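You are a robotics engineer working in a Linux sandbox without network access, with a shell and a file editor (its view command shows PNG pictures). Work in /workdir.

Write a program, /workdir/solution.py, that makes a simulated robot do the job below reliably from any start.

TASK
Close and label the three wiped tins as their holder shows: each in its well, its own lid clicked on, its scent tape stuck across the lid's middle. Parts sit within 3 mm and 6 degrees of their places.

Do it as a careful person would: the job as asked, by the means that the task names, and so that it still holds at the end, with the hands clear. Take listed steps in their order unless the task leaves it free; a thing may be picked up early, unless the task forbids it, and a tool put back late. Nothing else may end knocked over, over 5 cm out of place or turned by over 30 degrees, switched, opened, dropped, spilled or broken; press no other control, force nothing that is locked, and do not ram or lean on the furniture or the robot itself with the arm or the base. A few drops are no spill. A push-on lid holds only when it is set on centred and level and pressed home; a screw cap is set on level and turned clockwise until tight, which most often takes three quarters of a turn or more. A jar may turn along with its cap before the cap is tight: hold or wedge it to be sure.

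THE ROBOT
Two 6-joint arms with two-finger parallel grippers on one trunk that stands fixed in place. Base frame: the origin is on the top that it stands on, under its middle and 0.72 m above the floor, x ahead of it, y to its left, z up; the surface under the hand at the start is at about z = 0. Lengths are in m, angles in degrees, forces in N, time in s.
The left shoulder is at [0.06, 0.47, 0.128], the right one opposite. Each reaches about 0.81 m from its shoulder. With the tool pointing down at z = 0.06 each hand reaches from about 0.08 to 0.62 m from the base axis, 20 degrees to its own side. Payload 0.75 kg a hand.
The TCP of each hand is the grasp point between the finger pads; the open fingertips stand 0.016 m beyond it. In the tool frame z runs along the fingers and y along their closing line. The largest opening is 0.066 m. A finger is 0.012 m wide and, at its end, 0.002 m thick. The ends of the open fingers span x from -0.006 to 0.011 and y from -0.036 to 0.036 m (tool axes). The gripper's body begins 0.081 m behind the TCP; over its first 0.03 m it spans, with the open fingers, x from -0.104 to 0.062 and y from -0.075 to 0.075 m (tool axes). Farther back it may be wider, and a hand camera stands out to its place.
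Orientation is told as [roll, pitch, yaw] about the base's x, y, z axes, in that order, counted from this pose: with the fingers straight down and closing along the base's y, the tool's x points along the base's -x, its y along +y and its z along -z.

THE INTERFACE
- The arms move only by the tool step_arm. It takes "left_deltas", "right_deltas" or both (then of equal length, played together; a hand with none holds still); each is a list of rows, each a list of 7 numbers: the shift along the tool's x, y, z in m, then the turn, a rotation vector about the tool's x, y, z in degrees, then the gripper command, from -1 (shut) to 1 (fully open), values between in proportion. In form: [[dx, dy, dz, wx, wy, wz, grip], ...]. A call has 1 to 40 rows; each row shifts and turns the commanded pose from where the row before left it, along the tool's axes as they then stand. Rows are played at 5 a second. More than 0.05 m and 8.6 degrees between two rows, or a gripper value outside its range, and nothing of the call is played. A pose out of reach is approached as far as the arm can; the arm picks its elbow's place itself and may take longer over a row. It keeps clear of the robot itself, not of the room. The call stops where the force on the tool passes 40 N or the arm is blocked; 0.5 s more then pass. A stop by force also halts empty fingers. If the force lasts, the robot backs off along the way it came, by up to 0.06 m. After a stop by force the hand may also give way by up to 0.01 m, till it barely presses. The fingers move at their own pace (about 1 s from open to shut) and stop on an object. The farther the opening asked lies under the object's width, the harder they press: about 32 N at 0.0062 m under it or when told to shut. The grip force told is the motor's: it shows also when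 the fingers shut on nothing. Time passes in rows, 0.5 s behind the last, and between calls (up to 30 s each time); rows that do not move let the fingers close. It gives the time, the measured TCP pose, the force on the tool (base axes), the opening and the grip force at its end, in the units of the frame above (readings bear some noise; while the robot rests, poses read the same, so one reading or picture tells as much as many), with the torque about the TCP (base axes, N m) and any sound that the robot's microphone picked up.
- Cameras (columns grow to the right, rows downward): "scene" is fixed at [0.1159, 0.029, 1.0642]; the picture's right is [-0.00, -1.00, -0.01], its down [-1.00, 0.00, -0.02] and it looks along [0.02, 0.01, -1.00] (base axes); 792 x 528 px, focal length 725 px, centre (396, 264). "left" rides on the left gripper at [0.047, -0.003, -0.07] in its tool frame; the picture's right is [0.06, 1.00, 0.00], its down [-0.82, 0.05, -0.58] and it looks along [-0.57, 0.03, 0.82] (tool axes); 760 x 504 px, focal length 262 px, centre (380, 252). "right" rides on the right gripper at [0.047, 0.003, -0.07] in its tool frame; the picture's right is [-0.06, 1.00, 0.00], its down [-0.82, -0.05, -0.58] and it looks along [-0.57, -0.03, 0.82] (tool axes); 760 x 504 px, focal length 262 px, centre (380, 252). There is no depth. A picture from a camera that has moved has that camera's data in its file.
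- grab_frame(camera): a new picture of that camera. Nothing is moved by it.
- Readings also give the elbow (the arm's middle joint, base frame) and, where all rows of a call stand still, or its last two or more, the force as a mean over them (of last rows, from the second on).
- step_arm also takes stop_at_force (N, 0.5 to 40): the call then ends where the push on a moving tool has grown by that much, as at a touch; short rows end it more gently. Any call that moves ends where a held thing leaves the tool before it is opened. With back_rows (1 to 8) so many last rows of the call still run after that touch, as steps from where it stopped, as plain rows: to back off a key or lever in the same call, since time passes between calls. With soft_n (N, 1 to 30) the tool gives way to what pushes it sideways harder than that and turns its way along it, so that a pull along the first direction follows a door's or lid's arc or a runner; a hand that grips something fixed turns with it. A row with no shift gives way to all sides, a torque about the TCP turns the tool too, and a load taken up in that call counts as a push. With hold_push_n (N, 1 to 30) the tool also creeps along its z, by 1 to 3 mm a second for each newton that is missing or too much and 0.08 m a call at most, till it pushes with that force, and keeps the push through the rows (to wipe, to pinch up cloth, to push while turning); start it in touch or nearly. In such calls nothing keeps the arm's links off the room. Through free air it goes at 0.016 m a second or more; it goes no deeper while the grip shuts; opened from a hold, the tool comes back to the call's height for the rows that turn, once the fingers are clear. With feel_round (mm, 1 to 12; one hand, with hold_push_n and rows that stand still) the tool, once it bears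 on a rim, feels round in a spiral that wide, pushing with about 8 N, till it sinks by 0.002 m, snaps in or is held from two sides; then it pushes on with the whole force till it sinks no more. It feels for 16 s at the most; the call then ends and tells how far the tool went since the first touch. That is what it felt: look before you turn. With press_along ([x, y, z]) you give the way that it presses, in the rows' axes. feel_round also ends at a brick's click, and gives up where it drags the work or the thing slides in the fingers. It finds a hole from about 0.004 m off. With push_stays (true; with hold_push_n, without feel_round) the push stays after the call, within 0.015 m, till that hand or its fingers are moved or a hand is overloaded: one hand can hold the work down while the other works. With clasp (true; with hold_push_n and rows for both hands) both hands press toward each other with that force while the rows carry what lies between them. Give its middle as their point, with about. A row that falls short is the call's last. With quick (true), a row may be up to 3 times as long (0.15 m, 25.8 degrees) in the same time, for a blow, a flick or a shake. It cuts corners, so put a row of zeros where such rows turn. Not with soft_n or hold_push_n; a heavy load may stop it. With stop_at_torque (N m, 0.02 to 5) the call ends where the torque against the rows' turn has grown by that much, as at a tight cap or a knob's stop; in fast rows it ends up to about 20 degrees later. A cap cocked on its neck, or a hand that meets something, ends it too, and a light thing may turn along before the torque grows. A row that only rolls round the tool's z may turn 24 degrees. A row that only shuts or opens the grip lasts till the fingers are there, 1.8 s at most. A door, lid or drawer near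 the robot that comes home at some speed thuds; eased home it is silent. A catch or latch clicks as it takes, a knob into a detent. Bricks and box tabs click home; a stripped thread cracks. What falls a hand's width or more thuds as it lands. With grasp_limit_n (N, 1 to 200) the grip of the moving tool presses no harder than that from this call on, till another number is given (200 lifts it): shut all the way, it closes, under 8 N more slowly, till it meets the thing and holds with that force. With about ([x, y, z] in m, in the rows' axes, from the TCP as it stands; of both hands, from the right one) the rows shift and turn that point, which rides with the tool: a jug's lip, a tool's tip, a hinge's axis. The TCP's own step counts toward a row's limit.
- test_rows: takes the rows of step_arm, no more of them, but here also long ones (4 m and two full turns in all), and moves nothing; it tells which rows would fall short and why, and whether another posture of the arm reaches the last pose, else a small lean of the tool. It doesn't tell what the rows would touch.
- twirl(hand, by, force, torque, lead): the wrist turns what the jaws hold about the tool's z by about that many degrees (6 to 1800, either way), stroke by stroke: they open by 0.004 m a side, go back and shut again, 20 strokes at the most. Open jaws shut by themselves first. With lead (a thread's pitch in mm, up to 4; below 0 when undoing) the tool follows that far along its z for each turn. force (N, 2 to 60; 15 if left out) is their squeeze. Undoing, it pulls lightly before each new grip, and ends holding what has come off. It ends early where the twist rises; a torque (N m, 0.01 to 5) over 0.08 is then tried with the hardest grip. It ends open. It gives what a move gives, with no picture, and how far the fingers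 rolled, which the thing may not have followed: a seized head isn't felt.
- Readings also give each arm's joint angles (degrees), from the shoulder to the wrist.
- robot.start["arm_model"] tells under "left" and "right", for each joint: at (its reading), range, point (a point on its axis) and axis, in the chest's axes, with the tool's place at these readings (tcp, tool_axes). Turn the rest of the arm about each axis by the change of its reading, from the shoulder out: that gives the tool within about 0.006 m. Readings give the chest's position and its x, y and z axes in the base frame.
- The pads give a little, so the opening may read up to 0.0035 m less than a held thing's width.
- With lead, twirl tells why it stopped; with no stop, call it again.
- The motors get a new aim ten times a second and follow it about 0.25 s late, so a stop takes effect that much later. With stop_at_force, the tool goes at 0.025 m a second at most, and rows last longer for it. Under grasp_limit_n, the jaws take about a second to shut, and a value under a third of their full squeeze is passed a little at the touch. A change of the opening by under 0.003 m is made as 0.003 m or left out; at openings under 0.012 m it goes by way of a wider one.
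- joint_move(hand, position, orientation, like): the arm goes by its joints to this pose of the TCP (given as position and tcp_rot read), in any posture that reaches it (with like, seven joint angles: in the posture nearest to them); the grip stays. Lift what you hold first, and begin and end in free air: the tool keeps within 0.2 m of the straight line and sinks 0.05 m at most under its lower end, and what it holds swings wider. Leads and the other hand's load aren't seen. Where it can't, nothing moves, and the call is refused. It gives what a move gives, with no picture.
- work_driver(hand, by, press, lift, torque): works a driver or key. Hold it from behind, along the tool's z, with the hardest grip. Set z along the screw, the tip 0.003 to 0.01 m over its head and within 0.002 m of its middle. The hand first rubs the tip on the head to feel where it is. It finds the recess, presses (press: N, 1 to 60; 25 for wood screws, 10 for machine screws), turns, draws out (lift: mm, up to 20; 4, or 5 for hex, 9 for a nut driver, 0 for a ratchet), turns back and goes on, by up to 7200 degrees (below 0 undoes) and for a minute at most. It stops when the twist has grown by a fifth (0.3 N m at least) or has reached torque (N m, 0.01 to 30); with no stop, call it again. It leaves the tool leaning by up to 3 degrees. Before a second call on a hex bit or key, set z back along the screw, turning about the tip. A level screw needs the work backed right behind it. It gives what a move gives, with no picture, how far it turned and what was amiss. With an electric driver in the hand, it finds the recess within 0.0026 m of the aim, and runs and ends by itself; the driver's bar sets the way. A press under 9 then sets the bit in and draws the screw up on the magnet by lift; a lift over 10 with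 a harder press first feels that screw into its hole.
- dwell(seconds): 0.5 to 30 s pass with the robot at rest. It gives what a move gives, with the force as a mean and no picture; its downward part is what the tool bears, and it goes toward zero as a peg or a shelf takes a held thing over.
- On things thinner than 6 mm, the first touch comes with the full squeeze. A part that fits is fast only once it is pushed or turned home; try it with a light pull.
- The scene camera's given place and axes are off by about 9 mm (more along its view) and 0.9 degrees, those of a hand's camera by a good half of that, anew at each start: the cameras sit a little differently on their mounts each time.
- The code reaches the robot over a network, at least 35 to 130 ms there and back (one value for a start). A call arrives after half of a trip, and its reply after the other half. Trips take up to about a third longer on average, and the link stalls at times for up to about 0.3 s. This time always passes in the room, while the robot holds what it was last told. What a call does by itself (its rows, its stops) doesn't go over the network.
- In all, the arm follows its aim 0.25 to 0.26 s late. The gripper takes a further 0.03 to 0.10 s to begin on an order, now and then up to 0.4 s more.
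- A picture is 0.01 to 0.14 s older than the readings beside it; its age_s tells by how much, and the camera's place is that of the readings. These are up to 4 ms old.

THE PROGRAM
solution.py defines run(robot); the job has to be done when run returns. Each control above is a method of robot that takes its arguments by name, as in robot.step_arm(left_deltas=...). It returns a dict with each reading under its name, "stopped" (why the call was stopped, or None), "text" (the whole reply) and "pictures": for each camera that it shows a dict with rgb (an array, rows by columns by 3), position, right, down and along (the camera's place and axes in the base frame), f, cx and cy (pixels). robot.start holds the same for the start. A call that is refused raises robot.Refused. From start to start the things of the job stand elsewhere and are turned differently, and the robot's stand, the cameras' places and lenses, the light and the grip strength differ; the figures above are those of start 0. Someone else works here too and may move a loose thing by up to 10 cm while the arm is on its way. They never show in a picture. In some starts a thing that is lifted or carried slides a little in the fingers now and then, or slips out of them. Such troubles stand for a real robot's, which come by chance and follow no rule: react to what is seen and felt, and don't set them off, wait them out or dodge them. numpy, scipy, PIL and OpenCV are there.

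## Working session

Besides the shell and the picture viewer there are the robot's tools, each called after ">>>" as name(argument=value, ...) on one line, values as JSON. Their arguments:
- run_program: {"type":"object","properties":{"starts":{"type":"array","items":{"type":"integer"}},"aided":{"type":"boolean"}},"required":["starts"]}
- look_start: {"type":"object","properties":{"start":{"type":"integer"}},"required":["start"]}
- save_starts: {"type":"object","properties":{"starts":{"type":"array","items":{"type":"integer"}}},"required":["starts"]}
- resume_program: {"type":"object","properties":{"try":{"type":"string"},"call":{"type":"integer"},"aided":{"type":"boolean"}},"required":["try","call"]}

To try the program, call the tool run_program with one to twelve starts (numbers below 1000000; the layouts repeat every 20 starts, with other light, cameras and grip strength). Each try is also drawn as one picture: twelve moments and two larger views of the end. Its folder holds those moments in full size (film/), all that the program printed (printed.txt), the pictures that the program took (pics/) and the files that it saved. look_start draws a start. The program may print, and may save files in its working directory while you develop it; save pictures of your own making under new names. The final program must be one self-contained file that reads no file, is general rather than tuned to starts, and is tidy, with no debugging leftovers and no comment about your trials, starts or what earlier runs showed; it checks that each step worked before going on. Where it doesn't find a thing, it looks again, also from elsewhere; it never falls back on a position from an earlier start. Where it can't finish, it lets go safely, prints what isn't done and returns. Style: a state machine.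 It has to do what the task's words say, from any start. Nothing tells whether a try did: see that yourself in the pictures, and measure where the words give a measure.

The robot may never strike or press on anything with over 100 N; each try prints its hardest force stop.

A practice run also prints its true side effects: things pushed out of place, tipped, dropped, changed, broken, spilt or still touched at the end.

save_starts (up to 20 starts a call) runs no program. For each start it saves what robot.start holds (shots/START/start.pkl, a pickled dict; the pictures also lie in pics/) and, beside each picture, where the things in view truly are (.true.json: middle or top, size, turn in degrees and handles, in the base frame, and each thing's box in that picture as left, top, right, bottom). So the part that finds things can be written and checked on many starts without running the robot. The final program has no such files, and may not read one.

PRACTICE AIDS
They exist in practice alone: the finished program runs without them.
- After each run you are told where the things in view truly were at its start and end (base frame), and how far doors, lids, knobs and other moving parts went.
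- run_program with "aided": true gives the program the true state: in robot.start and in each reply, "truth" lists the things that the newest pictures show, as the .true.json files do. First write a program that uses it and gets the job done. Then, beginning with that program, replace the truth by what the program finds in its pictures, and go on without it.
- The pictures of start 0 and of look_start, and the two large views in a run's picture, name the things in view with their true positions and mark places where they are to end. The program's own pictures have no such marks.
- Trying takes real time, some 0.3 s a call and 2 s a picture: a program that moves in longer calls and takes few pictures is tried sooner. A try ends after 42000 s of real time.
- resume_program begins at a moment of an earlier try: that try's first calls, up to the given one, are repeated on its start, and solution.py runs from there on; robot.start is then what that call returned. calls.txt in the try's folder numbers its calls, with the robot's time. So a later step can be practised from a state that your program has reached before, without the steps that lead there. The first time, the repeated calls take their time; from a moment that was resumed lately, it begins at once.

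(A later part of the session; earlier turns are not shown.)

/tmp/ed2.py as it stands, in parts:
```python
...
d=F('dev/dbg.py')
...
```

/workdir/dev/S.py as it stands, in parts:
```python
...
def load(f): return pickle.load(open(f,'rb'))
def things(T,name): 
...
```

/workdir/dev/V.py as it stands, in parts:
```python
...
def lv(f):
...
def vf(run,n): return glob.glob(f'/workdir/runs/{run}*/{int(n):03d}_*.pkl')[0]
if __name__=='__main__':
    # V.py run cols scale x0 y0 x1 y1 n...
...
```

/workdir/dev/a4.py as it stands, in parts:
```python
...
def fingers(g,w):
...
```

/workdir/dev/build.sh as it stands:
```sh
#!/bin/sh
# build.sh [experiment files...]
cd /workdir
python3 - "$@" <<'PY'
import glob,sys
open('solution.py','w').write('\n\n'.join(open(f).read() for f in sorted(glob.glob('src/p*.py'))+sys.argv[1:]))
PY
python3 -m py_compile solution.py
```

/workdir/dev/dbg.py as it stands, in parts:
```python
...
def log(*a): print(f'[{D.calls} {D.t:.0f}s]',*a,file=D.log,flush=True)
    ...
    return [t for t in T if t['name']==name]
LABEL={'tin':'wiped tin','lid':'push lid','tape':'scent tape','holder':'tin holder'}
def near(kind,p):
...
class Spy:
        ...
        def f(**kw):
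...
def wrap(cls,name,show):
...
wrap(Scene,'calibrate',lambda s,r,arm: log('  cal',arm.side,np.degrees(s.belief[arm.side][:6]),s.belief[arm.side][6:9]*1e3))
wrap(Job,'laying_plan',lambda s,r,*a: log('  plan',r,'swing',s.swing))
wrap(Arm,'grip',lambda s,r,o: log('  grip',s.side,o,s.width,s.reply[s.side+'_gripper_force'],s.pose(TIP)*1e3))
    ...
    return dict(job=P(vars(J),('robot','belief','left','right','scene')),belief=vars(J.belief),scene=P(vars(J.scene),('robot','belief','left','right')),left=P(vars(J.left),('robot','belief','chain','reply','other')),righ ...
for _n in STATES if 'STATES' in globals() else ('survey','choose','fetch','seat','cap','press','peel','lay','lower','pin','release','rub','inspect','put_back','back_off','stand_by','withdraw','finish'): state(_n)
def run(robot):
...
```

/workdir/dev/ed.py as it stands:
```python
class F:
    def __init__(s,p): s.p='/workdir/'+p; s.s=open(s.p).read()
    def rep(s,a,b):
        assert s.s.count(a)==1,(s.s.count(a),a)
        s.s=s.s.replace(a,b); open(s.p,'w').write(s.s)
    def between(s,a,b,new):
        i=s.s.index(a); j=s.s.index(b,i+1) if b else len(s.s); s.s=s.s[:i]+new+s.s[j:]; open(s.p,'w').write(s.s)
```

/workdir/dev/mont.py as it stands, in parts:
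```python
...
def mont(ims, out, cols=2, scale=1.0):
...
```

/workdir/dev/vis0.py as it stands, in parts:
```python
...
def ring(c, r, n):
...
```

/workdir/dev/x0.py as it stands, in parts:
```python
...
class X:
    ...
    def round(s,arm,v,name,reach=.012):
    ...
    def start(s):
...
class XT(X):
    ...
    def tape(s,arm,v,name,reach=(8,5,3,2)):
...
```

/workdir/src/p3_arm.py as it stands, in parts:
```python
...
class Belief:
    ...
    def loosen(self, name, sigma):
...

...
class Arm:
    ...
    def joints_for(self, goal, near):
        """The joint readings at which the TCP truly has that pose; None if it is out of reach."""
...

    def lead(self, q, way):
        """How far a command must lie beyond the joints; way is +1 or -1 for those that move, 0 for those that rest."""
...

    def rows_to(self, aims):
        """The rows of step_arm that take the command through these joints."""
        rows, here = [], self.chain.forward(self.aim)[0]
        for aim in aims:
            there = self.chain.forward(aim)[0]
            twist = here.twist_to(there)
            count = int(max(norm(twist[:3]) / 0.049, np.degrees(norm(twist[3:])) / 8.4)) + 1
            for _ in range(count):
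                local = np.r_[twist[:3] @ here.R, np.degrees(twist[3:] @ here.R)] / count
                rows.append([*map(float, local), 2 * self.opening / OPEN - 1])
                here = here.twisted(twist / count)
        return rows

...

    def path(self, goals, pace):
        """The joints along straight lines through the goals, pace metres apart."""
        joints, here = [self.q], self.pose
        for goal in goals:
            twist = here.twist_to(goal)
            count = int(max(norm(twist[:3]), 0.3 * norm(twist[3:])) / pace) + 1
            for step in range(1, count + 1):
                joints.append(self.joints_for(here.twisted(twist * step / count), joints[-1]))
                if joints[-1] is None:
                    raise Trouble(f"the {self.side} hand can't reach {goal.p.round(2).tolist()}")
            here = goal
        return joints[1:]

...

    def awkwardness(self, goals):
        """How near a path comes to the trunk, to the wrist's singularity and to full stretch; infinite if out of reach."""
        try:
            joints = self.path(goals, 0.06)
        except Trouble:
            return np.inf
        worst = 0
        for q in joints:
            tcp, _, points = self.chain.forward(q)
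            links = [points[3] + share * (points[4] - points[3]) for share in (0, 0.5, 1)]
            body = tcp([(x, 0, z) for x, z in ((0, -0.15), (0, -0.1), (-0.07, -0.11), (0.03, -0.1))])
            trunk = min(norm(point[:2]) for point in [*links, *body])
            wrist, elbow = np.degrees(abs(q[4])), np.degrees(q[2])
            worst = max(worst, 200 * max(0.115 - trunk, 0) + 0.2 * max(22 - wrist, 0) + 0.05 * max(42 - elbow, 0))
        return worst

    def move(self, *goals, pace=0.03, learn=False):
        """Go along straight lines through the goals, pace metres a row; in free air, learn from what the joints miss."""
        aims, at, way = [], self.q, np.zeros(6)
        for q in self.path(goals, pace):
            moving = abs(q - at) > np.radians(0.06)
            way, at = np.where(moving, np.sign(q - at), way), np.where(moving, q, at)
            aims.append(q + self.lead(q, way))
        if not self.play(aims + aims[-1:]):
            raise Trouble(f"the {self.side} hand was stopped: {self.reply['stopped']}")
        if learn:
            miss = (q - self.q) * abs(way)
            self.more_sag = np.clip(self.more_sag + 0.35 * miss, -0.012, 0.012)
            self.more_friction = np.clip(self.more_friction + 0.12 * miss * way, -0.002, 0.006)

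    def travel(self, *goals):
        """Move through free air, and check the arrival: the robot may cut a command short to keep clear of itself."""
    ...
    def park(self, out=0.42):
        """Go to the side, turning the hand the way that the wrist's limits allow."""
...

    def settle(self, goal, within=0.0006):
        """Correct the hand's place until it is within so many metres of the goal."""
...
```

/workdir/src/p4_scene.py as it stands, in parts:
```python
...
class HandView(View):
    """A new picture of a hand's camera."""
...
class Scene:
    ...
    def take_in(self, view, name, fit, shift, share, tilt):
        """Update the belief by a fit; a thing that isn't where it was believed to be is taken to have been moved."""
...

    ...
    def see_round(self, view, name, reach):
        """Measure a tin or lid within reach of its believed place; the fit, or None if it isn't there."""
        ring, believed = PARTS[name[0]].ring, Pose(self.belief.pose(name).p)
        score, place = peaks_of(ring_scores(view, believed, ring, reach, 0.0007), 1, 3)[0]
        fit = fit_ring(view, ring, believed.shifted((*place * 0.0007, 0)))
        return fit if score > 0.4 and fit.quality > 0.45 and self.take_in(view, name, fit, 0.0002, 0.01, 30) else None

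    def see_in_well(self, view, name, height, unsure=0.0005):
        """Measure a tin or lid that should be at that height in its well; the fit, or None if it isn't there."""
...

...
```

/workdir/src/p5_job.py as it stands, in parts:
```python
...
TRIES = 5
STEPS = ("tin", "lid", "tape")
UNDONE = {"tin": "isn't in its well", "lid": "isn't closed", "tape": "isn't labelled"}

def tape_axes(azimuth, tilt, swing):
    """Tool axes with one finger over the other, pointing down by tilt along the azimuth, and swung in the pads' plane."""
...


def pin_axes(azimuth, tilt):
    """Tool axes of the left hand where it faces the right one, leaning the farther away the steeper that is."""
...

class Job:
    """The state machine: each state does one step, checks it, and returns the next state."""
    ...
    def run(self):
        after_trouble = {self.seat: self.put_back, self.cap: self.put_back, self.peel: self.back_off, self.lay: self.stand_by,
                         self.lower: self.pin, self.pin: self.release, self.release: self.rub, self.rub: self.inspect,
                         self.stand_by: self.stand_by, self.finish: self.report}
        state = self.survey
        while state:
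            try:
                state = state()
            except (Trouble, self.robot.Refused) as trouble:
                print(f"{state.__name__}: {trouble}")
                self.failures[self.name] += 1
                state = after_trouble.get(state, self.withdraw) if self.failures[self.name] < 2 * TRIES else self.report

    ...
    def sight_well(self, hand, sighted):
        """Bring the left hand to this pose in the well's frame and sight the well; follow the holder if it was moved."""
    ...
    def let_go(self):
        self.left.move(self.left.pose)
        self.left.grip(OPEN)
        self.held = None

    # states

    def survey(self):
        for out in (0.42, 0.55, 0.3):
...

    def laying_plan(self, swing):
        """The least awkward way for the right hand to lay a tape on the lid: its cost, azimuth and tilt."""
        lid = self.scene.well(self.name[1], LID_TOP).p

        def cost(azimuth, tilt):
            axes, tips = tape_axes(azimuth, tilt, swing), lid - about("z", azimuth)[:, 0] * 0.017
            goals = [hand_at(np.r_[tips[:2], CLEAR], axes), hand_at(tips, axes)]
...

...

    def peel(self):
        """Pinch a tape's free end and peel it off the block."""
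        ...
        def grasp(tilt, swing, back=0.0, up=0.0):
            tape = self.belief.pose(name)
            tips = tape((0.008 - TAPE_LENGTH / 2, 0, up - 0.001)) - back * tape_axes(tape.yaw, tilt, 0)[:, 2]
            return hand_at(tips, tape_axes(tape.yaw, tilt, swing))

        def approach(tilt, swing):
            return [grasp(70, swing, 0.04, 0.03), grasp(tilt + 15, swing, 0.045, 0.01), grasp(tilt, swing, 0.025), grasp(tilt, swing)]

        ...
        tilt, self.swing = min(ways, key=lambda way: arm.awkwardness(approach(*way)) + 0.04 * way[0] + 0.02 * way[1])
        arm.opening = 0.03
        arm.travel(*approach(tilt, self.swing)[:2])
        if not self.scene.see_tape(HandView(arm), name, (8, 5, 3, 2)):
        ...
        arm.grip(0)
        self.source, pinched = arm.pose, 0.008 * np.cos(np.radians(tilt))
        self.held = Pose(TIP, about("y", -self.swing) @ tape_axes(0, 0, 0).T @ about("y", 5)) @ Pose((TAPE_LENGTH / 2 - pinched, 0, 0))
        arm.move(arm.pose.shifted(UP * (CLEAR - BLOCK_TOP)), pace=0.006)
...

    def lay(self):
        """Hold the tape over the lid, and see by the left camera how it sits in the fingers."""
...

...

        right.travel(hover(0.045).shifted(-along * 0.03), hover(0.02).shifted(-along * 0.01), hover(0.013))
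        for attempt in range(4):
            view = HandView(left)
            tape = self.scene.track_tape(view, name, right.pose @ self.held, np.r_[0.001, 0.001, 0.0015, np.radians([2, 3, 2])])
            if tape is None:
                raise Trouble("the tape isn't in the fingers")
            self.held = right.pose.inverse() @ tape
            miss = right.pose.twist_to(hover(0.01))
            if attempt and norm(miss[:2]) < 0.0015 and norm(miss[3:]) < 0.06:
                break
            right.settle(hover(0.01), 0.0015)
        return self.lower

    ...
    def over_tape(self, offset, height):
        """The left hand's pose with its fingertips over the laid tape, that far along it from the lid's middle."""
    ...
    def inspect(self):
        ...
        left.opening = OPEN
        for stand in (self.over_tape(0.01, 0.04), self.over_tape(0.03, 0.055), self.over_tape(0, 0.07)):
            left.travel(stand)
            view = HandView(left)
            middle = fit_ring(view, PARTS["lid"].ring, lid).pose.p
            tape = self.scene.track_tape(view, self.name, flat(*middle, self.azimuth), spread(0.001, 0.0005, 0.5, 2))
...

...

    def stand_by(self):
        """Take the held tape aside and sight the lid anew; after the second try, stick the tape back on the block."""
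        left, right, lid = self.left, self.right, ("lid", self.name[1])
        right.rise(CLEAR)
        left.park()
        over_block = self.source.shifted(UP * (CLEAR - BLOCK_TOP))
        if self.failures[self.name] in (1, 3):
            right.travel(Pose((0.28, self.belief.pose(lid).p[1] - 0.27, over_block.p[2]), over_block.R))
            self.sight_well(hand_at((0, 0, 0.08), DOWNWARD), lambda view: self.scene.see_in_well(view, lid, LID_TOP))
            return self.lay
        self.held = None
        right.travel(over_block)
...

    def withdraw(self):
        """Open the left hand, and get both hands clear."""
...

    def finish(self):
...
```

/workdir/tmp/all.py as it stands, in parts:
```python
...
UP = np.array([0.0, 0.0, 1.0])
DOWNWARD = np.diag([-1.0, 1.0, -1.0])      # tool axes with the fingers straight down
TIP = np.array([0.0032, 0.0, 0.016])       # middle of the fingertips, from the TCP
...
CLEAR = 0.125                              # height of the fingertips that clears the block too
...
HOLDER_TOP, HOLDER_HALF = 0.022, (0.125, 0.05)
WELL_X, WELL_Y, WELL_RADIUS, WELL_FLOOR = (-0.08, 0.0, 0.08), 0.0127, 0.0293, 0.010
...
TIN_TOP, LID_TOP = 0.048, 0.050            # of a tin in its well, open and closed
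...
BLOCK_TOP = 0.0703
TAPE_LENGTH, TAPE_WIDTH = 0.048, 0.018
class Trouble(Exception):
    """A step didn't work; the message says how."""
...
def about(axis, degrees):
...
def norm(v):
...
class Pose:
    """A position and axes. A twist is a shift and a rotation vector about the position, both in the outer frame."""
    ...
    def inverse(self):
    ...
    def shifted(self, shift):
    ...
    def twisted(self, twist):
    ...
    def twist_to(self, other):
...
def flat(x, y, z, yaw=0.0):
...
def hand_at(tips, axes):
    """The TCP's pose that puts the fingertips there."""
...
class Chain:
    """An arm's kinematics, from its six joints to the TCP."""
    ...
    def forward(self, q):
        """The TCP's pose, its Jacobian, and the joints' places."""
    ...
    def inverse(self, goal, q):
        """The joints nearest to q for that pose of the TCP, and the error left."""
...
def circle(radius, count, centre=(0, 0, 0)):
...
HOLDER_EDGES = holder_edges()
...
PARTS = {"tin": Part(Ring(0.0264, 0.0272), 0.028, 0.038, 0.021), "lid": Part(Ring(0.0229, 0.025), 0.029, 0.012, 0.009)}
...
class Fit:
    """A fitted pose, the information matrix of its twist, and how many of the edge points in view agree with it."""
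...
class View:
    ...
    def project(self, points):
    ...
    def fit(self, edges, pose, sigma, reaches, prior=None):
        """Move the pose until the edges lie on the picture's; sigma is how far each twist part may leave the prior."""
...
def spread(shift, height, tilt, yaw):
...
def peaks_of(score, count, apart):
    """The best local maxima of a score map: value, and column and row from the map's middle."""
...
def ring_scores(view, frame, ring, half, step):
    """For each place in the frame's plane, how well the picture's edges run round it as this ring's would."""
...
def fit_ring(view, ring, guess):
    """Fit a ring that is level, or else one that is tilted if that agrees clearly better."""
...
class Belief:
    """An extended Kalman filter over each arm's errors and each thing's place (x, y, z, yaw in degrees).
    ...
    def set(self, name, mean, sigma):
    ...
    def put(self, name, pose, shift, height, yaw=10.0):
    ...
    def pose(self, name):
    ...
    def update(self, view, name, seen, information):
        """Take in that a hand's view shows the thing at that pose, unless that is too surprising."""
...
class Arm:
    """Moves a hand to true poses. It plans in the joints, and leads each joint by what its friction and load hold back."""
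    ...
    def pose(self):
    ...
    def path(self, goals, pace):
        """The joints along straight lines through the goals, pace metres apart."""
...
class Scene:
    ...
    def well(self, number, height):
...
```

View /workdir/runs/036_start10/scene.png

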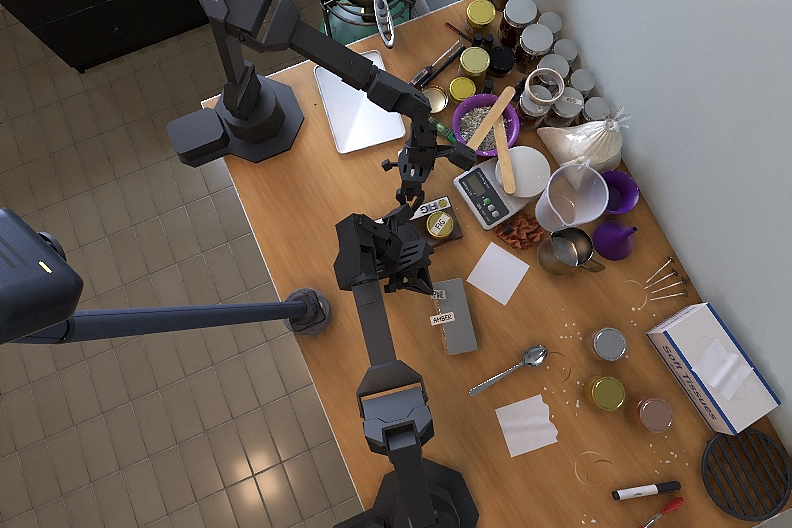

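```bash
cd /workdir/dev && cat > m18.py <<'EOF'
from V import *
np.set_printoptions(precision=1,suppress=True)
v=lv(vf('035_start10',67)); B=v.d['belief']; ring=PARTS['lid'].ring
print(B['lid',1]*1e3)
hol=flat(*B['holder']); f=v.fit(HOLDER_EDGES,hol,spread(.005,.001,.5,2),(14,9,6,4,3,2)); print(f.quality,f.visible,hol.twist_to(f.pose)*1e3)
g=Pose(hol((0,WELL_Y,LID_TOP-HOLDER_TOP))); print(g.p*1e3, Pose(f.pose((0,WELL_Y,LID_TOP-HOLDER_TOP))).p*1e3)
print(peaks_of(ring_scores(v,g,ring,.008,.0007),3,3))
img=cv2.resize(np.clip(v.rgb.astype(float)*2.2,0,255).astype(np.uint8)[...,::-1],None,fx=5,fy=5,interpolation=cv2.INTER_CUBIC); img2=img.copy()
for P,c in ((g,(0,255,0)),(Pose((.247,.0534,.0498)),(0,0,255)),(Pose(f.pose((0,WELL_Y,LID_TOP-HOLDER_TOP))),(255,255,0))):
    for p in v.project(P(ring.points)): cv2.circle(img2,tuple(((p+.5)*5).astype(int)),1,c,-1)
    print(v.fit(ring,P,spread(0.003, 0.002, 0.7, 1), (4, 3, 2)).quality)
mont([i[90*5:230*5,355*5:500*5] for i in (img,img2)],'/workdir/tmp/v.png',2)
s=load(glob.glob('/workdir/runs/035_start6/state_0426_stand_by.pkl')[0]); st=load('/workdir/shots/0/start.pkl'); ch=Chain(st['arm_model']['right'],np.array(st['chest position']))
print(np.degrees(s['right']['q']),np.degrees(ch.limits))
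EOF
python3 m18.py
```

```text
[247.5  58.5  50.   -9.9]
0.503571650069831 297 [-0.1 -0.2 -0.2  8.5 -2.4  3.3]
[246.5  58.7  50. ] [246.4  58.3  49.6]
[(0.4776172935962677, array([ 1., -6.])), (0.46465426683425903, array([-3., -1.])), (0.3291633129119873, array([-11.,  11.]))]
0.4337341493519952
0.3582300731673554
0.4541120237053981
[ 84.   63.8  20.6 -49.1 110.8 -21. ] [[-175. -104.    2. -175. -105. -175.]
 [ 175.   70.  178.  175.  126.  175.]]
```

View /workdir/tmp/v.png

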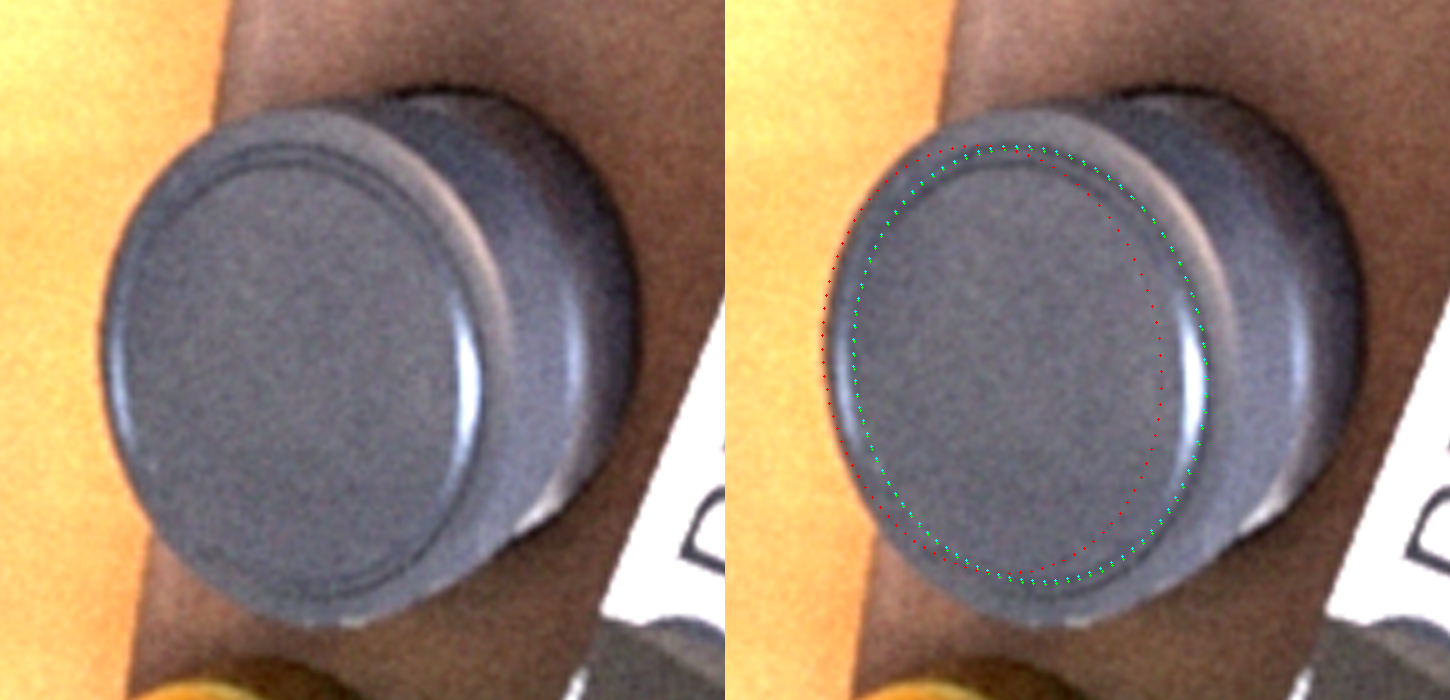

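```bash
cd /workdir && cat > /tmp/ed2.py <<'EOF'
import sys; sys.path.insert(0,'/workdir/dev')
from ed import F
f=F('src/p4_scene.py')
f.rep('''        score, place = peaks_of(ring_scores(view, believed, ring, reach, 0.0007), 1, 3)[0]
        fit = fit_ring(view, ring, believed.shifted((*place * 0.0007, 0)))
        return fit if score > 0.4 and fit.quality > 0.45 and self.take_in(view, name, fit, 0.0002, 0.01, 30) else None
''','''        peaks = peaks_of(ring_scores(view, believed, ring, reach, 0.0007), 3, 3)
        fits = [fit_ring(view, ring, believed.shifted((*place * 0.0007, 0))) for score, place in peaks if score > 0.4]
        fit = max(fits, key=lambda fit: fit.quality, default=None)
        return fit if fit and fit.quality > 0.45 and self.take_in(view, name, fit, 0.0002, 0.01, 30) else None
''')
EOF
python3 /tmp/ed2.py; cd dev; cat > m19.py <<'EOF'
from V import *
np.set_printoptions(precision=1,suppress=True)
ring=PARTS['lid'].ring; out=[]
for d in sorted(sum((glob.glob(f'/workdir/runs/{r}_*') for r in sys.argv[1:]),[])):
    last=None
    for f in sorted(glob.glob(d+'/*_lay.pkl')):
        if 'state' in f: continue
        n=int(f.split('/')[-1][:3])
        if last!=n-1:
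            v=lv(f); B=v.d['belief']; k=v.d['name'][1]; g=Pose(flat(*B['holder'])((WELL_X[k],WELL_Y,LID_TOP-HOLDER_TOP)))
            pk=peaks_of(ring_scores(v,g,ring,.008,.0007),3,3); s=''
            for sc,pl in pk:
                if sc>.3: ft=fit_ring(v,ring,g.shifted((*pl*.0007,0))); s+=' | %.2f q%.2f %s'%(sc,ft.quality,(ft.pose.p-B['lid',k][:3])*1e3)
            print(d[-11:],n,k,s)
        last=n
EOF
python3 m19.py 035 | cut -c1-170
```

```text
035_start10 52 0  | 0.70 q0.75 [-0.4 -0.4  0.3] | 0.38 q0.28 [6.6 7.8 0.1]
035_start10 67 1  | 0.48 q0.35 [-0.4 -5.2 -0.3] | 0.46 q0.30 [-3.1 -0.7  0.9] | 0.33 q0.25 [-8.   8.4  0.4]
035_start10 98 2  | 0.64 q0.70 [-0.  -0.5 -0.7] | 0.48 q0.25 [-6.7  9.   0.1]
035_start12 49 0  | 0.63 q0.79 [-0.9  0.4 -0.1] | 0.39 q0.22 [-7.9  9.2  0.2]
035_start12 63 1  | 0.61 q0.82 [-0.3  0.9  0.1]
035_start12 77 2  | 0.69 q0.85 [-0.4 -0.2 -0.7] | 0.35 q0.26 [ 5.4  9.2 -0.4]
/035_start5 61 0  | 0.67 q0.83 [ 0.8  0.3 -0.4]
/035_start5 77 1  | 0.55 q0.83 [0.6 1.3 1. ] | 0.36 q0.16 [-6.3  8.3  0. ]
/035_start5 92 2  | 0.66 q0.87 [ 0.4  0.9 -0.1]
/035_start6 49 0  | 0.69 q0.82 [-1.   0.7  0.3] | 0.35 q0.20 [-6.6  9.6  0.2]
/035_start6 63 1  | 0.54 q0.61 [-0.8  0.7 -0.1] | 0.31 q0.28 [-9.3  9.6 -0.7]
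/035_start6 77 2  | 0.63 q0.74 [-0.9  0.  -0.2]
/035_start8 49 0  | 0.56 q0.80 [-1.3  0.3  0.1] | 0.53 q0.46 [-1.5 -2.5 -0.3] | 0.40 q0.26 [-8.3  9.3 -0.2]
/035_start8 63 1  | 0.52 q0.83 [-0.9  0.9  0.1] | 0.35 q0.27 [-8.2  9.7  0.2]
/035_start8 77 2  | 0.64 q0.80 [-0.8  1.1  0.1]
/035_start9 49 0  | 0.67 q0.75 [ 0.2  1.1 -0.9] | 0.63 q0.76 [ 0.4  0.9 -1.1] | 0.44 q0.22 [-7.6  8.5 -0.4]
/035_start9 63 1  | 0.56 q0.75 [-0.4  0.4  0.2]
/035_start9 77 2  | 0.60 q0.82 [ 0.6  0.9 -0.7] | 0.57 q0.53 [-0.1 -0.6 -0.2] | 0.41 q0.34 [-7.4  9.6 -0.2]
```

```bash
cd /workdir && cat > /tmp/ed3.py <<'EOF'
import sys; sys.path.insert(0,'/workdir/dev')
from ed import F
f=F('src/p4_scene.py')
f.rep('''        peaks = peaks_of(ring_scores(view, believed, ring, reach, 0.0007), 3, 3)
        fits = [fit_ring(view, ring, believed.shifted((*place * 0.0007, 0))) for score, place in peaks if score > 0.4]
        fit = max(fits, key=lambda fit: fit.quality, default=None)
        return fit if fit and fit.quality > 0.45 and self.take_in(view, name, fit, 0.0002, 0.01, 30) else None
''','''        (score, best), *others = peaks_of(ring_scores(view, believed, ring, reach, 0.0007), 2, 3)
        places = [best, np.zeros(2)] + [place for other, place in others if other > score - 0.1]
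        fit = max((fit_ring(view, ring, believed.shifted((*place * 0.0007, 0))) for place in places), key=lambda fit: fit.quality)
        return fit if score > 0.4 and fit.quality > 0.45 and self.take_in(view, name, fit, 0.0002, 0.01, 30) else None
''')
f=F('src/p3_arm.py')
f.between('    def awkwardness','    def move(','''    def strain(self, q):
        """How near a posture comes to the trunk, to the wrist's singularity, to full stretch and to the joints' limits."""
        tcp, _, points = self.chain.forward(q)
        links = [points[3] + share * (points[4] - points[3]) for share in (0, 0.5, 1)]
        body = tcp([(x, 0, z) for x, z in ((0, -0.15), (0, -0.1), (-0.07, -0.11), (0.03, -0.1))])
        trunk = min(norm(point[:2]) for point in [*links, *body])
        wrist, elbow, room = np.degrees([abs(q[4]), q[2], abs(q - self.chain.limits).min()])
        return 200 * max(0.115 - trunk, 0) + 0.2 * max(22 - wrist, 0) + 0.05 * max(42 - elbow, 0) + 0.1 * max(7 - room, 0)

    def awkwardness(self, goals):
        """The mean of a path's worst strain and that at its end; infinite if it is out of reach."""
        try:
            strains = [self.strain(q) for q in self.path(goals, 0.06)]
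        except Trouble:
            return np.inf
        return (max(strains) + strains[-1]) / 2

''')
f=F('src/p5_job.py')
f.between('    def laying_plan','    def peel(','')
f.rep('''            tips = tape((0.008 - TAPE_LENGTH / 2, 0, up - 0.001)) - back * tape_axes(tape.yaw, tilt, 0)[:, 2]
''','''            back += 0.005 * np.sin(np.radians(swing))      # a swung finger leads with a corner, which must stay off the crease
            tips = tape((0.008 - TAPE_LENGTH / 2, 0, up - 0.001)) - back * tape_axes(tape.yaw, tilt, 0)[:, 2]
''')
f.between('    def lay(self)','        for attempt in range(4):','''    def laying_cost(self, azimuth, tilt):
        """How awkward it is for both hands if the right one lays its tape from that way."""
        lid, along = self.belief.pose(("lid", self.name[1])).p, about("z", azimuth)[:, 0]
        stands = [lid - along * 0.065 + UP * (CLEAR - LID_TOP), lid - along * 0.017]
        right = self.right.awkwardness([hand_at(tips, tape_axes(azimuth, tilt, self.swing)) for tips in stands])
        left = self.left.awkwardness([hand_at(lid + UP * height, pin_axes(azimuth, tilt)) for height in (0.06, 0)])
        return right + left + 0.02 * abs(azimuth + self.swing - 40) + 0.08 * abs(tilt - 45)

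    def lid_views(self):
        """Views of the lid from where the left hand faces the right one."""
        for offset, height in (WATCH, (0.01, 0.04), (0, 0.07)):
            self.left.travel(self.over_tape(offset, height))
            yield HandView(self.left)

    def lay(self):
        """Hold the tape over the lid, and see by the left camera how it sits in the fingers."""
        left, right, name, lid = self.left, self.right, self.name, ("lid", self.name[1])
        self.azimuth, self.tilt = min(itertools.product(range(-15, 91, 15), (40, 45, 52)), key=lambda way: self.laying_cost(*way))
        along, slope = about("z", self.azimuth)[:, 0], about("z", self.azimuth) @ about("y", self.tilt + 5)

        def hover(height, back=0.0):
            far_end = self.belief.pose(lid)((0, 0, height)) + along * (TAPE_LENGTH / 2 - 0.001 - back)
            return Pose(far_end, slope) @ Pose((-TAPE_LENGTH / 2, 0, 0)) @ self.held.inverse()

        right.travel(hover(0.045, 0.06))
        self.belief.loosen(lid, (0.002, 0.002, 0, 0))
        if not any(self.scene.see_round(view, lid, 0.008) for view in self.lid_views()):
            raise Trouble("the lid isn't where it was")
        if norm(left.pose.p - self.over_tape(*WATCH).p) > 0.012:
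            left.travel(self.over_tape(*WATCH))
        right.travel(hover(0.02, 0.01), hover(0.013))
''')
f.between('        for stand in (self.over_tape(0.01, 0.04)','            middle = fit_ring','''        for view in self.lid_views():
''')
f.between('    def stand_by','    def withdraw','''    def stand_by(self):
        """Take the held tape aside, and sight its lid anew from above."""
        lid = "lid", self.name[1]
        self.left.park()
        self.right.park()
        if not self.sight_well(hand_at((0, 0, 0.08), DOWNWARD), lambda view: self.scene.see_in_well(view, lid, LID_TOP)):
            raise Trouble("the lid isn't to be found")
        self.left.park()
        return self.lay

''')
f.rep('''UNDONE = {''','''WATCH = 0.03, 0.055      # where the left fingertips are while a tape is laid: along it from the lid's middle, and over the lid
UNDONE = {''')
f.rep("        self.source, pinched = arm.pose, 0.008 * np.cos(np.radians(tilt))\n","        pinched = 0.008 * np.cos(np.radians(tilt)) - 0.005 * np.sin(np.radians(self.swing))\n")
EOF
python3 /tmp/ed3.py; ls dev/k*.py; head -50 dev/k4.py; cat dev/S.py
```

```text
dev/k1.py
dev/k2.py
dev/k3.py
dev/k4.py
from V import *
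ims=[]
for a in sys.argv[1:]:
    run,n=a.split(':'); v=lv(vf(run,n)); name=v.d['name']; b=v.d['belief']
    fit=v.fit(TAPE_EDGES,flat(*b[name]),spread(.006,.001,.5,4),(8,5,3,2))
    rgb,valid=v.plan(fit.pose,.032,.016,.0002); rgb=np.clip(rgb,0,255).astype(np.uint8)[::-1,:,::-1].copy()
    ims.append(cv2.resize(v.rgb[:330,130:630,::-1],None,fx=.64,fy=.64,interpolation=cv2.INTER_AREA)); ims.append(rgb)
    print(a,name,fit.quality,fit.visible)
mont(ims,'/workdir/tmp/v.png',4)
# loads the src parts as one module
import glob, pickle, sys, os
sys.path.insert(0,'/workdir/dev')
_parts=sorted(glob.glob('/workdir/src/p*.py'))
exec(compile('\n\n'.join(open(f).read() for f in _parts),'/workdir/tmp/all.py','exec'))
open('/workdir/tmp/all.py','w').write('\n\n'.join(open(f).read() for f in _parts))
from mont import mont
from crop import crop
np.set_printoptions(precision=2,suppress=True,linewidth=170)
def load(f): return pickle.load(open(f,'rb'))
def things(T,name): 
    T=T['things'] if isinstance(T,dict) else T
    return [t for t in T if t['name']==name]
def rpy2R(r): return Rotation.from_euler('xyz',r,degrees=True).as_matrix()@DOWNWARD
def draw(view,P,s=1,col=(0,255,0),im=None):
    if im is None: im=cv2.resize(view.rgb[...,::-1],None,fx=s,fy=s,interpolation=cv2.INTER_CUBIC)
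    for u in view.project(P):
        if abs(u).max()<3000: cv2.circle(im,tuple(int(v) for v in np.round((u+.5)*s-.5)),1 if s>2.5 else 0,col,-1)
    return im
```

```bash
cd /workdir && cat > /tmp/ed4.py <<'EOF'
import sys; sys.path.insert(0,'/workdir/dev')
from ed import F
f=F('src/p5_job.py')
f.rep("        pinched = 0.008 * np.cos(np.radians(tilt)) -","        self.source, pinched = arm.pose, 0.008 * np.cos(np.radians(tilt)) -")
f.rep('''        """Take the held tape aside, and sight its lid anew from above."""
        lid = "lid", self.name[1]
        self.left.park()
        self.right.park()
''','''        """Take the held tape aside, and sight its lid anew from above."""
        lid = "lid", self.name[1]
        self.left.park()
        self.right.park()
        if self.failures[self.name] >= TRIES:
            return self.give_back
''')
f.rep('''    def withdraw(self):''','''    def give_back(self):
        """Stick the held tape back on the block. It may cling to a finger, so no other tape is taken."""
        self.held = None
        self.right.travel(self.source @ Pose((0, 0, -0.03)) .shifted(UP * 0), self.source)
        return self.back_off

    def withdraw(self):''')
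f.rep('''        self.held = None
        self.right.travel(self.source @ Pose((0, 0, -0.03)) .shifted(UP * 0), self.source)
''','''        self.held = None
        self.failures.update({("tape", number): TRIES for number in range(3) if number != self.name[1]})
        self.right.travel(self.source.shifted(UP * (CLEAR - BLOCK_TOP)))
        self.right.move(self.source, pace=0.006)
''')
f.rep('''            if tape is None:
                raise Trouble("the tape isn't in the fingers")
            self.held = right.pose.inverse() @ tape
''','''            if tape:
                self.held = right.pose.inverse() @ tape
            elif self.failures[name] < 2:
                raise Trouble("the tape isn't made out in the fingers")
''')
f.rep("self.stand_by: self.stand_by, self.finish: self.report}","self.stand_by: self.stand_by, self.give_back: self.back_off, self.finish: self.report}")
EOF
python3 /tmp/ed4.py; sed -i "s/'stand_by','withdraw'/'stand_by','give_back','withdraw'/" dev/dbg.py; cd dev; ls ../shots; cat > k5.py <<'EOF'
# kinematic dry run of the tape steps on all layouts
from S import *
import S, json
from multiprocessing import Pool
def spheres(arm,q):
    tcp,_,P=arm.chain.forward(q); w=arm.opening/2
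    L=[((.003,s*w,.012),.006) for s in(-1,1)]+[((0,s*(w+.008),-.02),.014) for s in(-1,1)]+[((-.005,s*(w+.012),-.055),.022) for s in(-1,1)]
    L+=[((x,y,-.1),.025) for x in(-.079,-.04,0,.037) for y in(-.05,0,.05)]+[((.055,0,-.08),.025),((0,0,-.15),.04),((-.05,0,-.14),.03)]
    return np.vstack([tcp([l[0] for l in L]),P[4],*[P[3]+s*(P[4]-P[3]) for s in(0,.33,.66)]]),np.r_[[l[1] for l in L],.045,.04,.035,.035]
def gap(J):
    (a,ra),(b,rb)=spheres(J.left,J.left.q),spheres(J.right,J.right.q)
    G=np.linalg.norm(a[:,None]-b[None],axis=2)-ra[:,None]-rb[None]; G[:2,:2]=1; return G.min()
def dry(arg):
    n,seed,recover=arg; rng=np.random.default_rng(seed)
    st=load(f'/workdir/shots/{n}/start.pkl'); T=sum((things(json.load(open(f)),k) for f in glob.glob(f'/workdir/shots/{n}/pics/*true.json') for k in('tin holder','scent tape')),[])
    class R: start=st; Refused=KeyError
    J=Job(R); rec={}; cur=['']
    def play(s,aims):
        for q in aims:
            q0=s.q
            for f in(.5,1):
                s.q=q0+(q-q0)*f; k=cur[0]; r=rec.setdefault(k,[1,0]); r[0]=min(r[0],gap(J)); r[1]=max(r[1],s.strain(s.q))
        return True
    Arm.play=play; Arm.lead=lambda s,q,w:0*q; Arm.anchor=lambda s:None; Arm.grip=lambda s,o:setattr(s,'opening',o)
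    class HV:
        def __init__(s,a): s.arm=a
        def fit(s,e,p,*a): return Fit(p,None,0,1)
    S.HandView=HV; S.fit_ring=lambda v,r,g:Fit(g,None,0,1); J.left_view=lambda:None
    J.scene.see_tape=J.scene.see_in_well=lambda *a:True; J.scene.see_round=lambda v,*a:(not recover) or v.arm.pose(TIP)[2]>.117; J.scene.track_tape=lambda v,n,g,s:g
    h=[t for t in T if t['name']=='tin holder'][0]; tapes={}
    for t in T:
        if t['name']=='scent tape': tapes[round(t['centre'][1],2)]=t
    if len(tapes)<3: return f'{n} only {len(tapes)} tapes'
    off=np.r_[rng.normal(0,.006,2),0]*(seed>0)
    for a in(J.left,J.right): J.belief.set(a.side,np.r_[rng.normal(0,1,6)*np.radians([.5,.3,.3,2,2,2])*(seed>0),np.zeros(9)],Belief.ARM_SIGMA)
    J.belief.put('holder',flat(*h['centre'][:2],HOLDER_TOP,h['yaw']).shifted(off),.001,.001)
    tp=sorted(tapes.values(),key=lambda t:t['centre'][1]); tp=[tp[0],tp[2],tp[1]]; out=[]
    J.left.park(); J.right.park(); rec.clear()
    for k in range(3):
        J.belief.put(('tape',k),flat(*tp[k]['centre'][:2],BLOCK_TOP,tp[k]['yaw']).shifted(off),.001,.001); J.belief.put(('lid',k),J.scene.well(k,LID_TOP),.001,.001)
    for k in range(3):
        J.name=('tape',k); s=J.peel; rec.clear(); msg=''; once=recover
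        try:
            while s!=J.choose:
                cur[0]=s.__name__; last=s; s=s()
                if last==J.peel: pt=np.degrees(np.arcsin(-(J.source.R@about('y',-J.swing))[2,2]))
                if s==J.lower and once: s,once=J.stand_by,False
            if k==2: cur[0]='finish'; J.finish()
        except Trouble as e: msg=f' TROUBLE {cur[0]} {e}'
        g=min(rec,key=lambda k:rec[k][0]); w=max(rec,key=lambda k:rec[k][1])
        out.append(f'{pt:.0f}/{J.swing}>{J.azimuth}/{J.tilt} g{rec[g][0]*1e3:.0f}{g[:3]} s{rec[w][1]:.1f}{w[:3]}{msg}')
    return f'{n:2d} '+' | '.join(out)
if __name__=='__main__':
    with Pool(8) as p:
        for r in p.map(dry,[(n,int(sys.argv[1]) and int(sys.argv[1])*100+n,int(sys.argv[2])) for n in range(20)]): print(r)
EOF
nproc; time python3 k5.py 0 0
```

```text
0
1
10
11
12
13
14
15
16
17
18
19
2
3
4
5
6
7
8
9
2
 0 35/0>60/45 g8lay s0.0pee | 55/0>45/45 g9lay s0.0pee | 35/0>45/45 g8lay s0.0pee
 1 35/0>60/45 g8lay s1.3lay | 45/0>45/52 g3lay s0.0pee | 35/0>45/45 g8lay s0.0low
 2 35/0>90/52 g3lay s0.4lay | 45/0>90/52 g3lay s1.8pee | 35/0>45/45 g8lay s1.4lay
 3 35/0>90/52 g3lay s0.2lay | 45/0>90/52 g3lay s0.2rub | 35/0>45/45 g8lay s1.3lay
 4 35/0>90/52 g3lay s0.0lay | 55/0>90/52 g4lay s1.4pee | 35/0>45/45 g8lay s1.8lay
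 5 35/0>75/45 g8lay s0.3lay | 55/0>90/45 g9lay s4.6pee | 55/0>45/45 g9lay s0.0pee
 6 45/0>75/45 g9lay s0.8pee | 55/0>60/52 g4lay s0.2pee | 55/15>75/52 g6lay s0.6lay
 7 35/0>90/52 g3lay s0.3lay | 55/0>90/52 g4lay s1.2pee | 45/0>90/52 g3lay s0.0rub
 8 35/0>90/52 g3lay s0.0pee | 45/0>90/52 g3lay s0.6pee | 35/0>90/52 g3lay s0.6lay
 9 35/0>90/45 g8lay s2.5lay | 55/0>90/45 g9lay s6.2pee | 55/0>90/52 g4lay s0.2pin
10 35/0>45/45 g8lay s0.0pee | 55/0>60/52 g4lay s0.0pee | 45/0>90/45 g9lay s3.1rel
11 35/0>90/45 g8lay s9.4low | 45/0>90/45 g9lay s3.3pee | 35/0>45/45 g8lay s0.7lay
12 35/0>90/52 g3lay s0.0pee | 55/0>90/52 g4lay s0.0rub | 35/0>90/52 g3lay s0.5lay
13 35/0>90/45 g8lay s1.4lay | 55/0>90/45 g9lay s1.4pee | 45/0>90/52 g3lay s0.2rub
14 35/0>90/45 g8lay s1.4lay | 55/0>90/45 g9lay s3.4pee | 55/0>90/52 g4lay s0.1rub
15 35/0>60/45 g8lay s0.0lay | 55/0>60/45 g9lay s0.5pee | 35/0>45/45 g8lay s0.6lay
16 35/0>60/45 g8lay s0.0pee | 35/0>45/45 g8lay s0.9lay | 35/0>45/45 g8lay s0.0pee
17 55/0>90/45 g9lay s6.9lay | 55/15>75/52 g6lay s14.6pee | 55/0>90/45 g9lay s9.0pee
18 55/0>75/45 g67lay s0.0pee TROUBLE lay the right hand can't reach [0.27, 0.24, 0.11] | 55/15>75/45 g11rel s4.6lay | 55/30>90/45 g11rel s5.8lay
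19 35/0>45/45 g8lay s0.0pee | 35/0>45/45 g8lay s0.0lay | 35/0>30/45 g8lay s0.0pee
real	0m22.128s
user	0m43.445s
sys	0m0.147s
```

```bash
cd /workdir && cat > /tmp/ed5.py <<'EOF'
import sys; sys.path.insert(0,'/workdir/dev')
from ed import F
f=F('src/p3_arm.py')
f.between('    def path(','    def strain','''    def legs(self, goals, pace):
        """For each goal the joints along the straight line to it, pace metres apart."""
        legs, q, here = [], self.q, self.pose
        for goal in goals:
            twist = here.twist_to(goal)
            count = int(max(norm(twist[:3]), 0.3 * norm(twist[3:])) / pace) + 1
            legs.append([])
            for step in range(1, count + 1):
                q = self.joints_for(here.twisted(twist * step / count), q)
                if q is None:
                    raise Trouble(f"the {self.side} hand can't reach {goal.p.round(2).tolist()}")
                legs[-1].append(q)
            here = goal
        return legs

    def path(self, goals, pace):
        return [q for leg in self.legs(goals, pace) for q in leg]

    def reaches(self, *goals):
        """Whether the hand can go through these poses without meeting the robot's own body."""
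        try:
            rows = self.rows_to([q + self.lead(q, 0) for q in self.path(goals, 0.08)], longer=3)
            return "fall short" not in self.robot.test_rows(**{self.side + "_deltas": rows})["text"]
        except (Trouble, self.robot.Refused):
            return False

''')
f.rep("def rows_to(self, aims):","def rows_to(self, aims, longer=1):")
f.rep("np.degrees(norm(twist[3:])) / 8.4)) + 1","np.degrees(norm(twist[3:])) / 8.4) / longer) + 1")
f.between("        return 200 * max(0.115","    def move(",'''        return 200 * max(0.115 - trunk, 0) + 0.2 * max(22 - wrist, 0) + 0.004 * max(45 - elbow, 0) ** 2 + 0.1 * max(7 - room, 0)

    def awkwardness(self, goals):
        """The mean of the worst strain on the way and the worst at the goals; infinite if they are out of reach."""
        try:
            strains = [[self.strain(q) for q in leg] for leg in self.legs(goals, 0.06)]
        except Trouble:
            return np.inf
        return (max(map(max, strains)) + max(leg[-1] for leg in strains)) / 2

    def easiest(self, ways, goals, cost):
        """The way that is least awkward and costly, of those whose goals the hand can go through."""
        for total, way in sorted((self.awkwardness(goals(*way)) + cost(*way), way) for way in ways):
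            if total < np.inf and self.reaches(*goals(*way)):
                return way
        raise Trouble(f"the {self.side} hand finds no way to its work")

''')
f=F('src/p5_job.py')
f.between("        def approach(tilt, swing):","        arm.opening = 0.03",'''        def goals(tilt, swing):
            return [grasp(70, swing, 0.04, 0.03), grasp(tilt + 15, swing, 0.045, 0.01), grasp(tilt, swing, 0.025),
                    grasp(tilt, swing), grasp(tilt, swing, up=CLEAR - BLOCK_TOP)]

        ways = itertools.product((35, 45, 55), (0, 15, 30))
        tilt, self.swing = arm.easiest(ways, goals, lambda tilt, swing: 0.04 * tilt + 0.03 * swing)
''')
f.rep("arm.travel(*approach(tilt, self.swing)[:2])","arm.travel(*goals(tilt, self.swing)[:2])")
f.between("    def laying_cost","    def lid_views","")
f.between("        self.azimuth, self.tilt = min(","        self.belief.loosen(lid",'''
        def hover(way, height, back=0.0):
            frame = flat(*self.belief.pose(lid).p, way[0])
            far_end = frame @ Pose((TAPE_LENGTH / 2 - 0.001 - back, 0, height), about("y", way[1] + 5))
            return far_end @ Pose((-TAPE_LENGTH / 2, 0, 0)) @ self.held.inverse()

        def goals(*way):
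            return [hover(way, 0.045, 0.06), hover(way, 0.014, -0.005), hover(way, -0.024, 0.01), hover(way, -0.024, 0.036)]

        def cost(azimuth, tilt):
            pins = [hand_at(self.belief.pose(lid)(UP * height), pin_axes(azimuth, tilt)) for height in (0.06, 0)]
            return left.awkwardness(pins) + 0.02 * abs(azimuth + self.swing - 40) + 0.08 * abs(tilt - 45)

        way = self.azimuth, self.tilt = right.easiest(itertools.product(range(-15, 91, 15), (40, 45, 52)), goals, cost)
        right.travel(hover(way, 0.045, 0.06))
''')
f.rep("right.travel(hover(0.02, 0.01), hover(0.013))","right.travel(hover(way, 0.02, 0.01), hover(way, 0.013))")
f.rep("twist_to(hover(0.01))","twist_to(hover(way, 0.01))")
f.rep("right.settle(hover(0.01), 0.0015)","right.settle(hover(way, 0.01), 0.0015)")
f=F('dev/dbg.py')
f.rep("wrap(Job,'laying_plan',lambda s,r,*a: log('  plan',r,'swing',s.swing))","wrap(Arm,'easiest',lambda s,r,w,g,c: log('  plan',r,'awk %.1f'%s.awkwardness(g(*r))))\nwrap(Arm,'reaches',lambda s,r,*g: r or log('  unreach',s.side))")
f=F('dev/k5.py')
f.rep("Arm.play=play;","Arm.play=play; Arm.reaches=lambda s,*g:True;")
f.rep("Pool(8)","Pool(2)")
EOF
python3 /tmp/ed5.py; cd dev; time python3 k5.py 0 0
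```

```text
 0 35/0>60/45 g8lay s0.0pee | 55/0>45/45 g9lay s0.0pee | 35/0>45/45 g8lay s0.0pee
 1 35/0>60/45 g8lay s1.3lay | 45/0>45/52 g3lay s0.0pee | 35/0>45/45 g8lay s0.0low
 2 35/0>90/52 g3lay s0.4lay | 55/0>90/52 g4lay s1.7pee | 35/0>45/45 g8lay s1.4lay
 3 35/0>90/52 g3lay s0.2lay | 45/0>90/52 g3lay s0.2rub | 35/0>45/45 g8lay s1.3lay
 4 35/0>90/52 g3lay s0.0lay | 55/0>90/52 g4lay s1.4pee | 35/0>45/45 g8lay s1.8lay
 5 35/0>60/40 g11rel s1.5lay | 55/0>90/45 g9lay s4.6pee | 55/0>45/45 g9lay s0.0pee
 6 55/0>75/45 g9lay s0.0pee | 55/0>60/52 g4lay s0.2pee | 55/15>75/52 g6lay s0.6lay
 7 35/0>90/52 g3lay s0.3lay | 55/0>90/52 g4lay s1.2pee | 45/0>90/52 g3lay s0.0rub
 8 35/0>90/52 g3lay s0.0pee | 45/0>90/52 g3lay s0.6pee | 35/0>90/52 g3lay s0.6lay
 9 35/0>90/45 g8lay s2.5lay | 55/0>90/45 g9lay s6.2pee | 55/0>90/52 g4lay s0.2pin
10 35/0>45/45 g8lay s0.0pee | 55/0>60/52 g4lay s0.0pee | 55/0>90/45 g9lay s3.0rel
11 35/0>90/45 g8lay s9.4low | 55/0>90/52 g4lay s3.3pee | 35/0>45/45 g8lay s0.7lay
12 35/0>90/52 g3lay s0.0pee | 55/0>90/52 g4lay s0.0rub | 35/0>90/52 g3lay s0.5lay
13 35/0>90/45 g8lay s1.4lay | 55/0>90/45 g9lay s1.4pee | 45/0>90/52 g3lay s0.2rub
14 35/0>90/45 g8lay s1.4lay | 55/0>90/45 g9lay s3.4pee | 55/0>90/52 g4lay s0.1rub
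15 35/0>60/45 g8lay s0.0lay | 55/0>45/52 g4lay s0.5pee | 35/0>45/45 g8lay s0.6lay
16 35/0>60/45 g8lay s0.0pee | 35/0>45/45 g8lay s0.9lay | 35/0>45/45 g8lay s0.0pee
17 55/0>90/45 g9lay s6.9lay | 55/15>90/52 g6lay s14.6pee | 55/0>90/45 g9lay s9.0pee
18 55/0>75/40 g12rel s0.4lay | 55/15>75/45 g11rel s4.6lay | 55/30>90/52 g10lay s5.1lay
19 35/0>45/45 g8lay s0.0pee | 35/0>45/45 g8lay s0.0lay | 35/0>30/45 g8lay s0.0pee
real	0m23.327s
user	0m42.226s
sys	0m0.081s
```

```bash
cd /workdir/dev; for s in "1 0" "2 1" "3 1"; do python3 k5.py $s | awk '/TROUBLE/ || /g-/ || /s1[0-9]\./'; echo; done; cd ..; dev/build.sh dev/dbg.py
```

```text
11 35/0>90/52 g10lay s10.0lay | 55/0>90/52 g13lay s3.9pee | 35/0>45/45 g24rel s0.6lay
14 35/0>90/45 g4lay s3.3lay | 55/0>90/52 g-1lay s4.3pee | 55/0>90/52 g0lay s0.1pee
17 55/0>90/45 g6lay s7.5lay | 55/15>90/52 g4lay s15.2pee | 55/0>90/45 g7lay s9.9pee

 1 35/0>45/45 g-1rel s0.7lay | 35/0>45/45 g-2rel s0.0pee | 35/0>45/45 g-2rel s0.1low
 8 35/0>90/45 g2lay s0.0pee | 45/0>90/52 g1lay s0.4rub | 35/0>60/52 g-4lay s0.8low
 9 35/0>75/52 g-8lay s3.0lay | 55/0>90/52 g0lay s6.8pee | 55/0>90/52 g3lay s0.2low
11 35/0>90/45 g3lay s11.7low | 55/0>90/45 g2lay s4.9pee | 35/0>45/45 g6lay s0.0pee
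12 35/0>90/52 g2sta s1.2lay | 55/0>90/52 g-2sta s1.0pee | 35/0>90/52 g-6lay s1.0lay
13 35/0>75/52 g-2lay s0.5lay | 55/0>90/52 g-3lay s2.0pee | 35/0>90/52 g-4lay s0.6rub
15 35/0>60/45 g2lay s0.2lay | 55/0>45/45 g4lay s1.1lay | 35/0>45/45 g-1lay s0.5lay
17 55/0>75/45 g16lay s7.4lay | 55/15>90/52 g10lay s16.0pee | 55/0>90/52 g12lay s8.7pee

 4 35/0>75/52 g-4lay s0.4lay | 55/0>90/52 g1sta s4.0pee | 35/0>90/52 g1lay s1.0lay
 7 35/0>90/52 g3lay s3.5lay | 55/0>90/52 g1sta s3.5lay | 55/0>90/52 g-2lay s0.5rub
12 35/0>60/52 g-9low s1.1lay | 55/0>90/52 g8sta s0.6pee | 35/0>45/45 g11lay s2.3lay
16 35/0>60/45 g-1lay s0.0pee | 55/0>60/52 g1lay s0.2lay | 35/0>45/52 g2lay s0.0pee
17 55/0>75/45 g26lay s7.2lay | 55/15>90/52 g23lay s15.4pee | 55/0>75/52 g22lay s8.4pee
```

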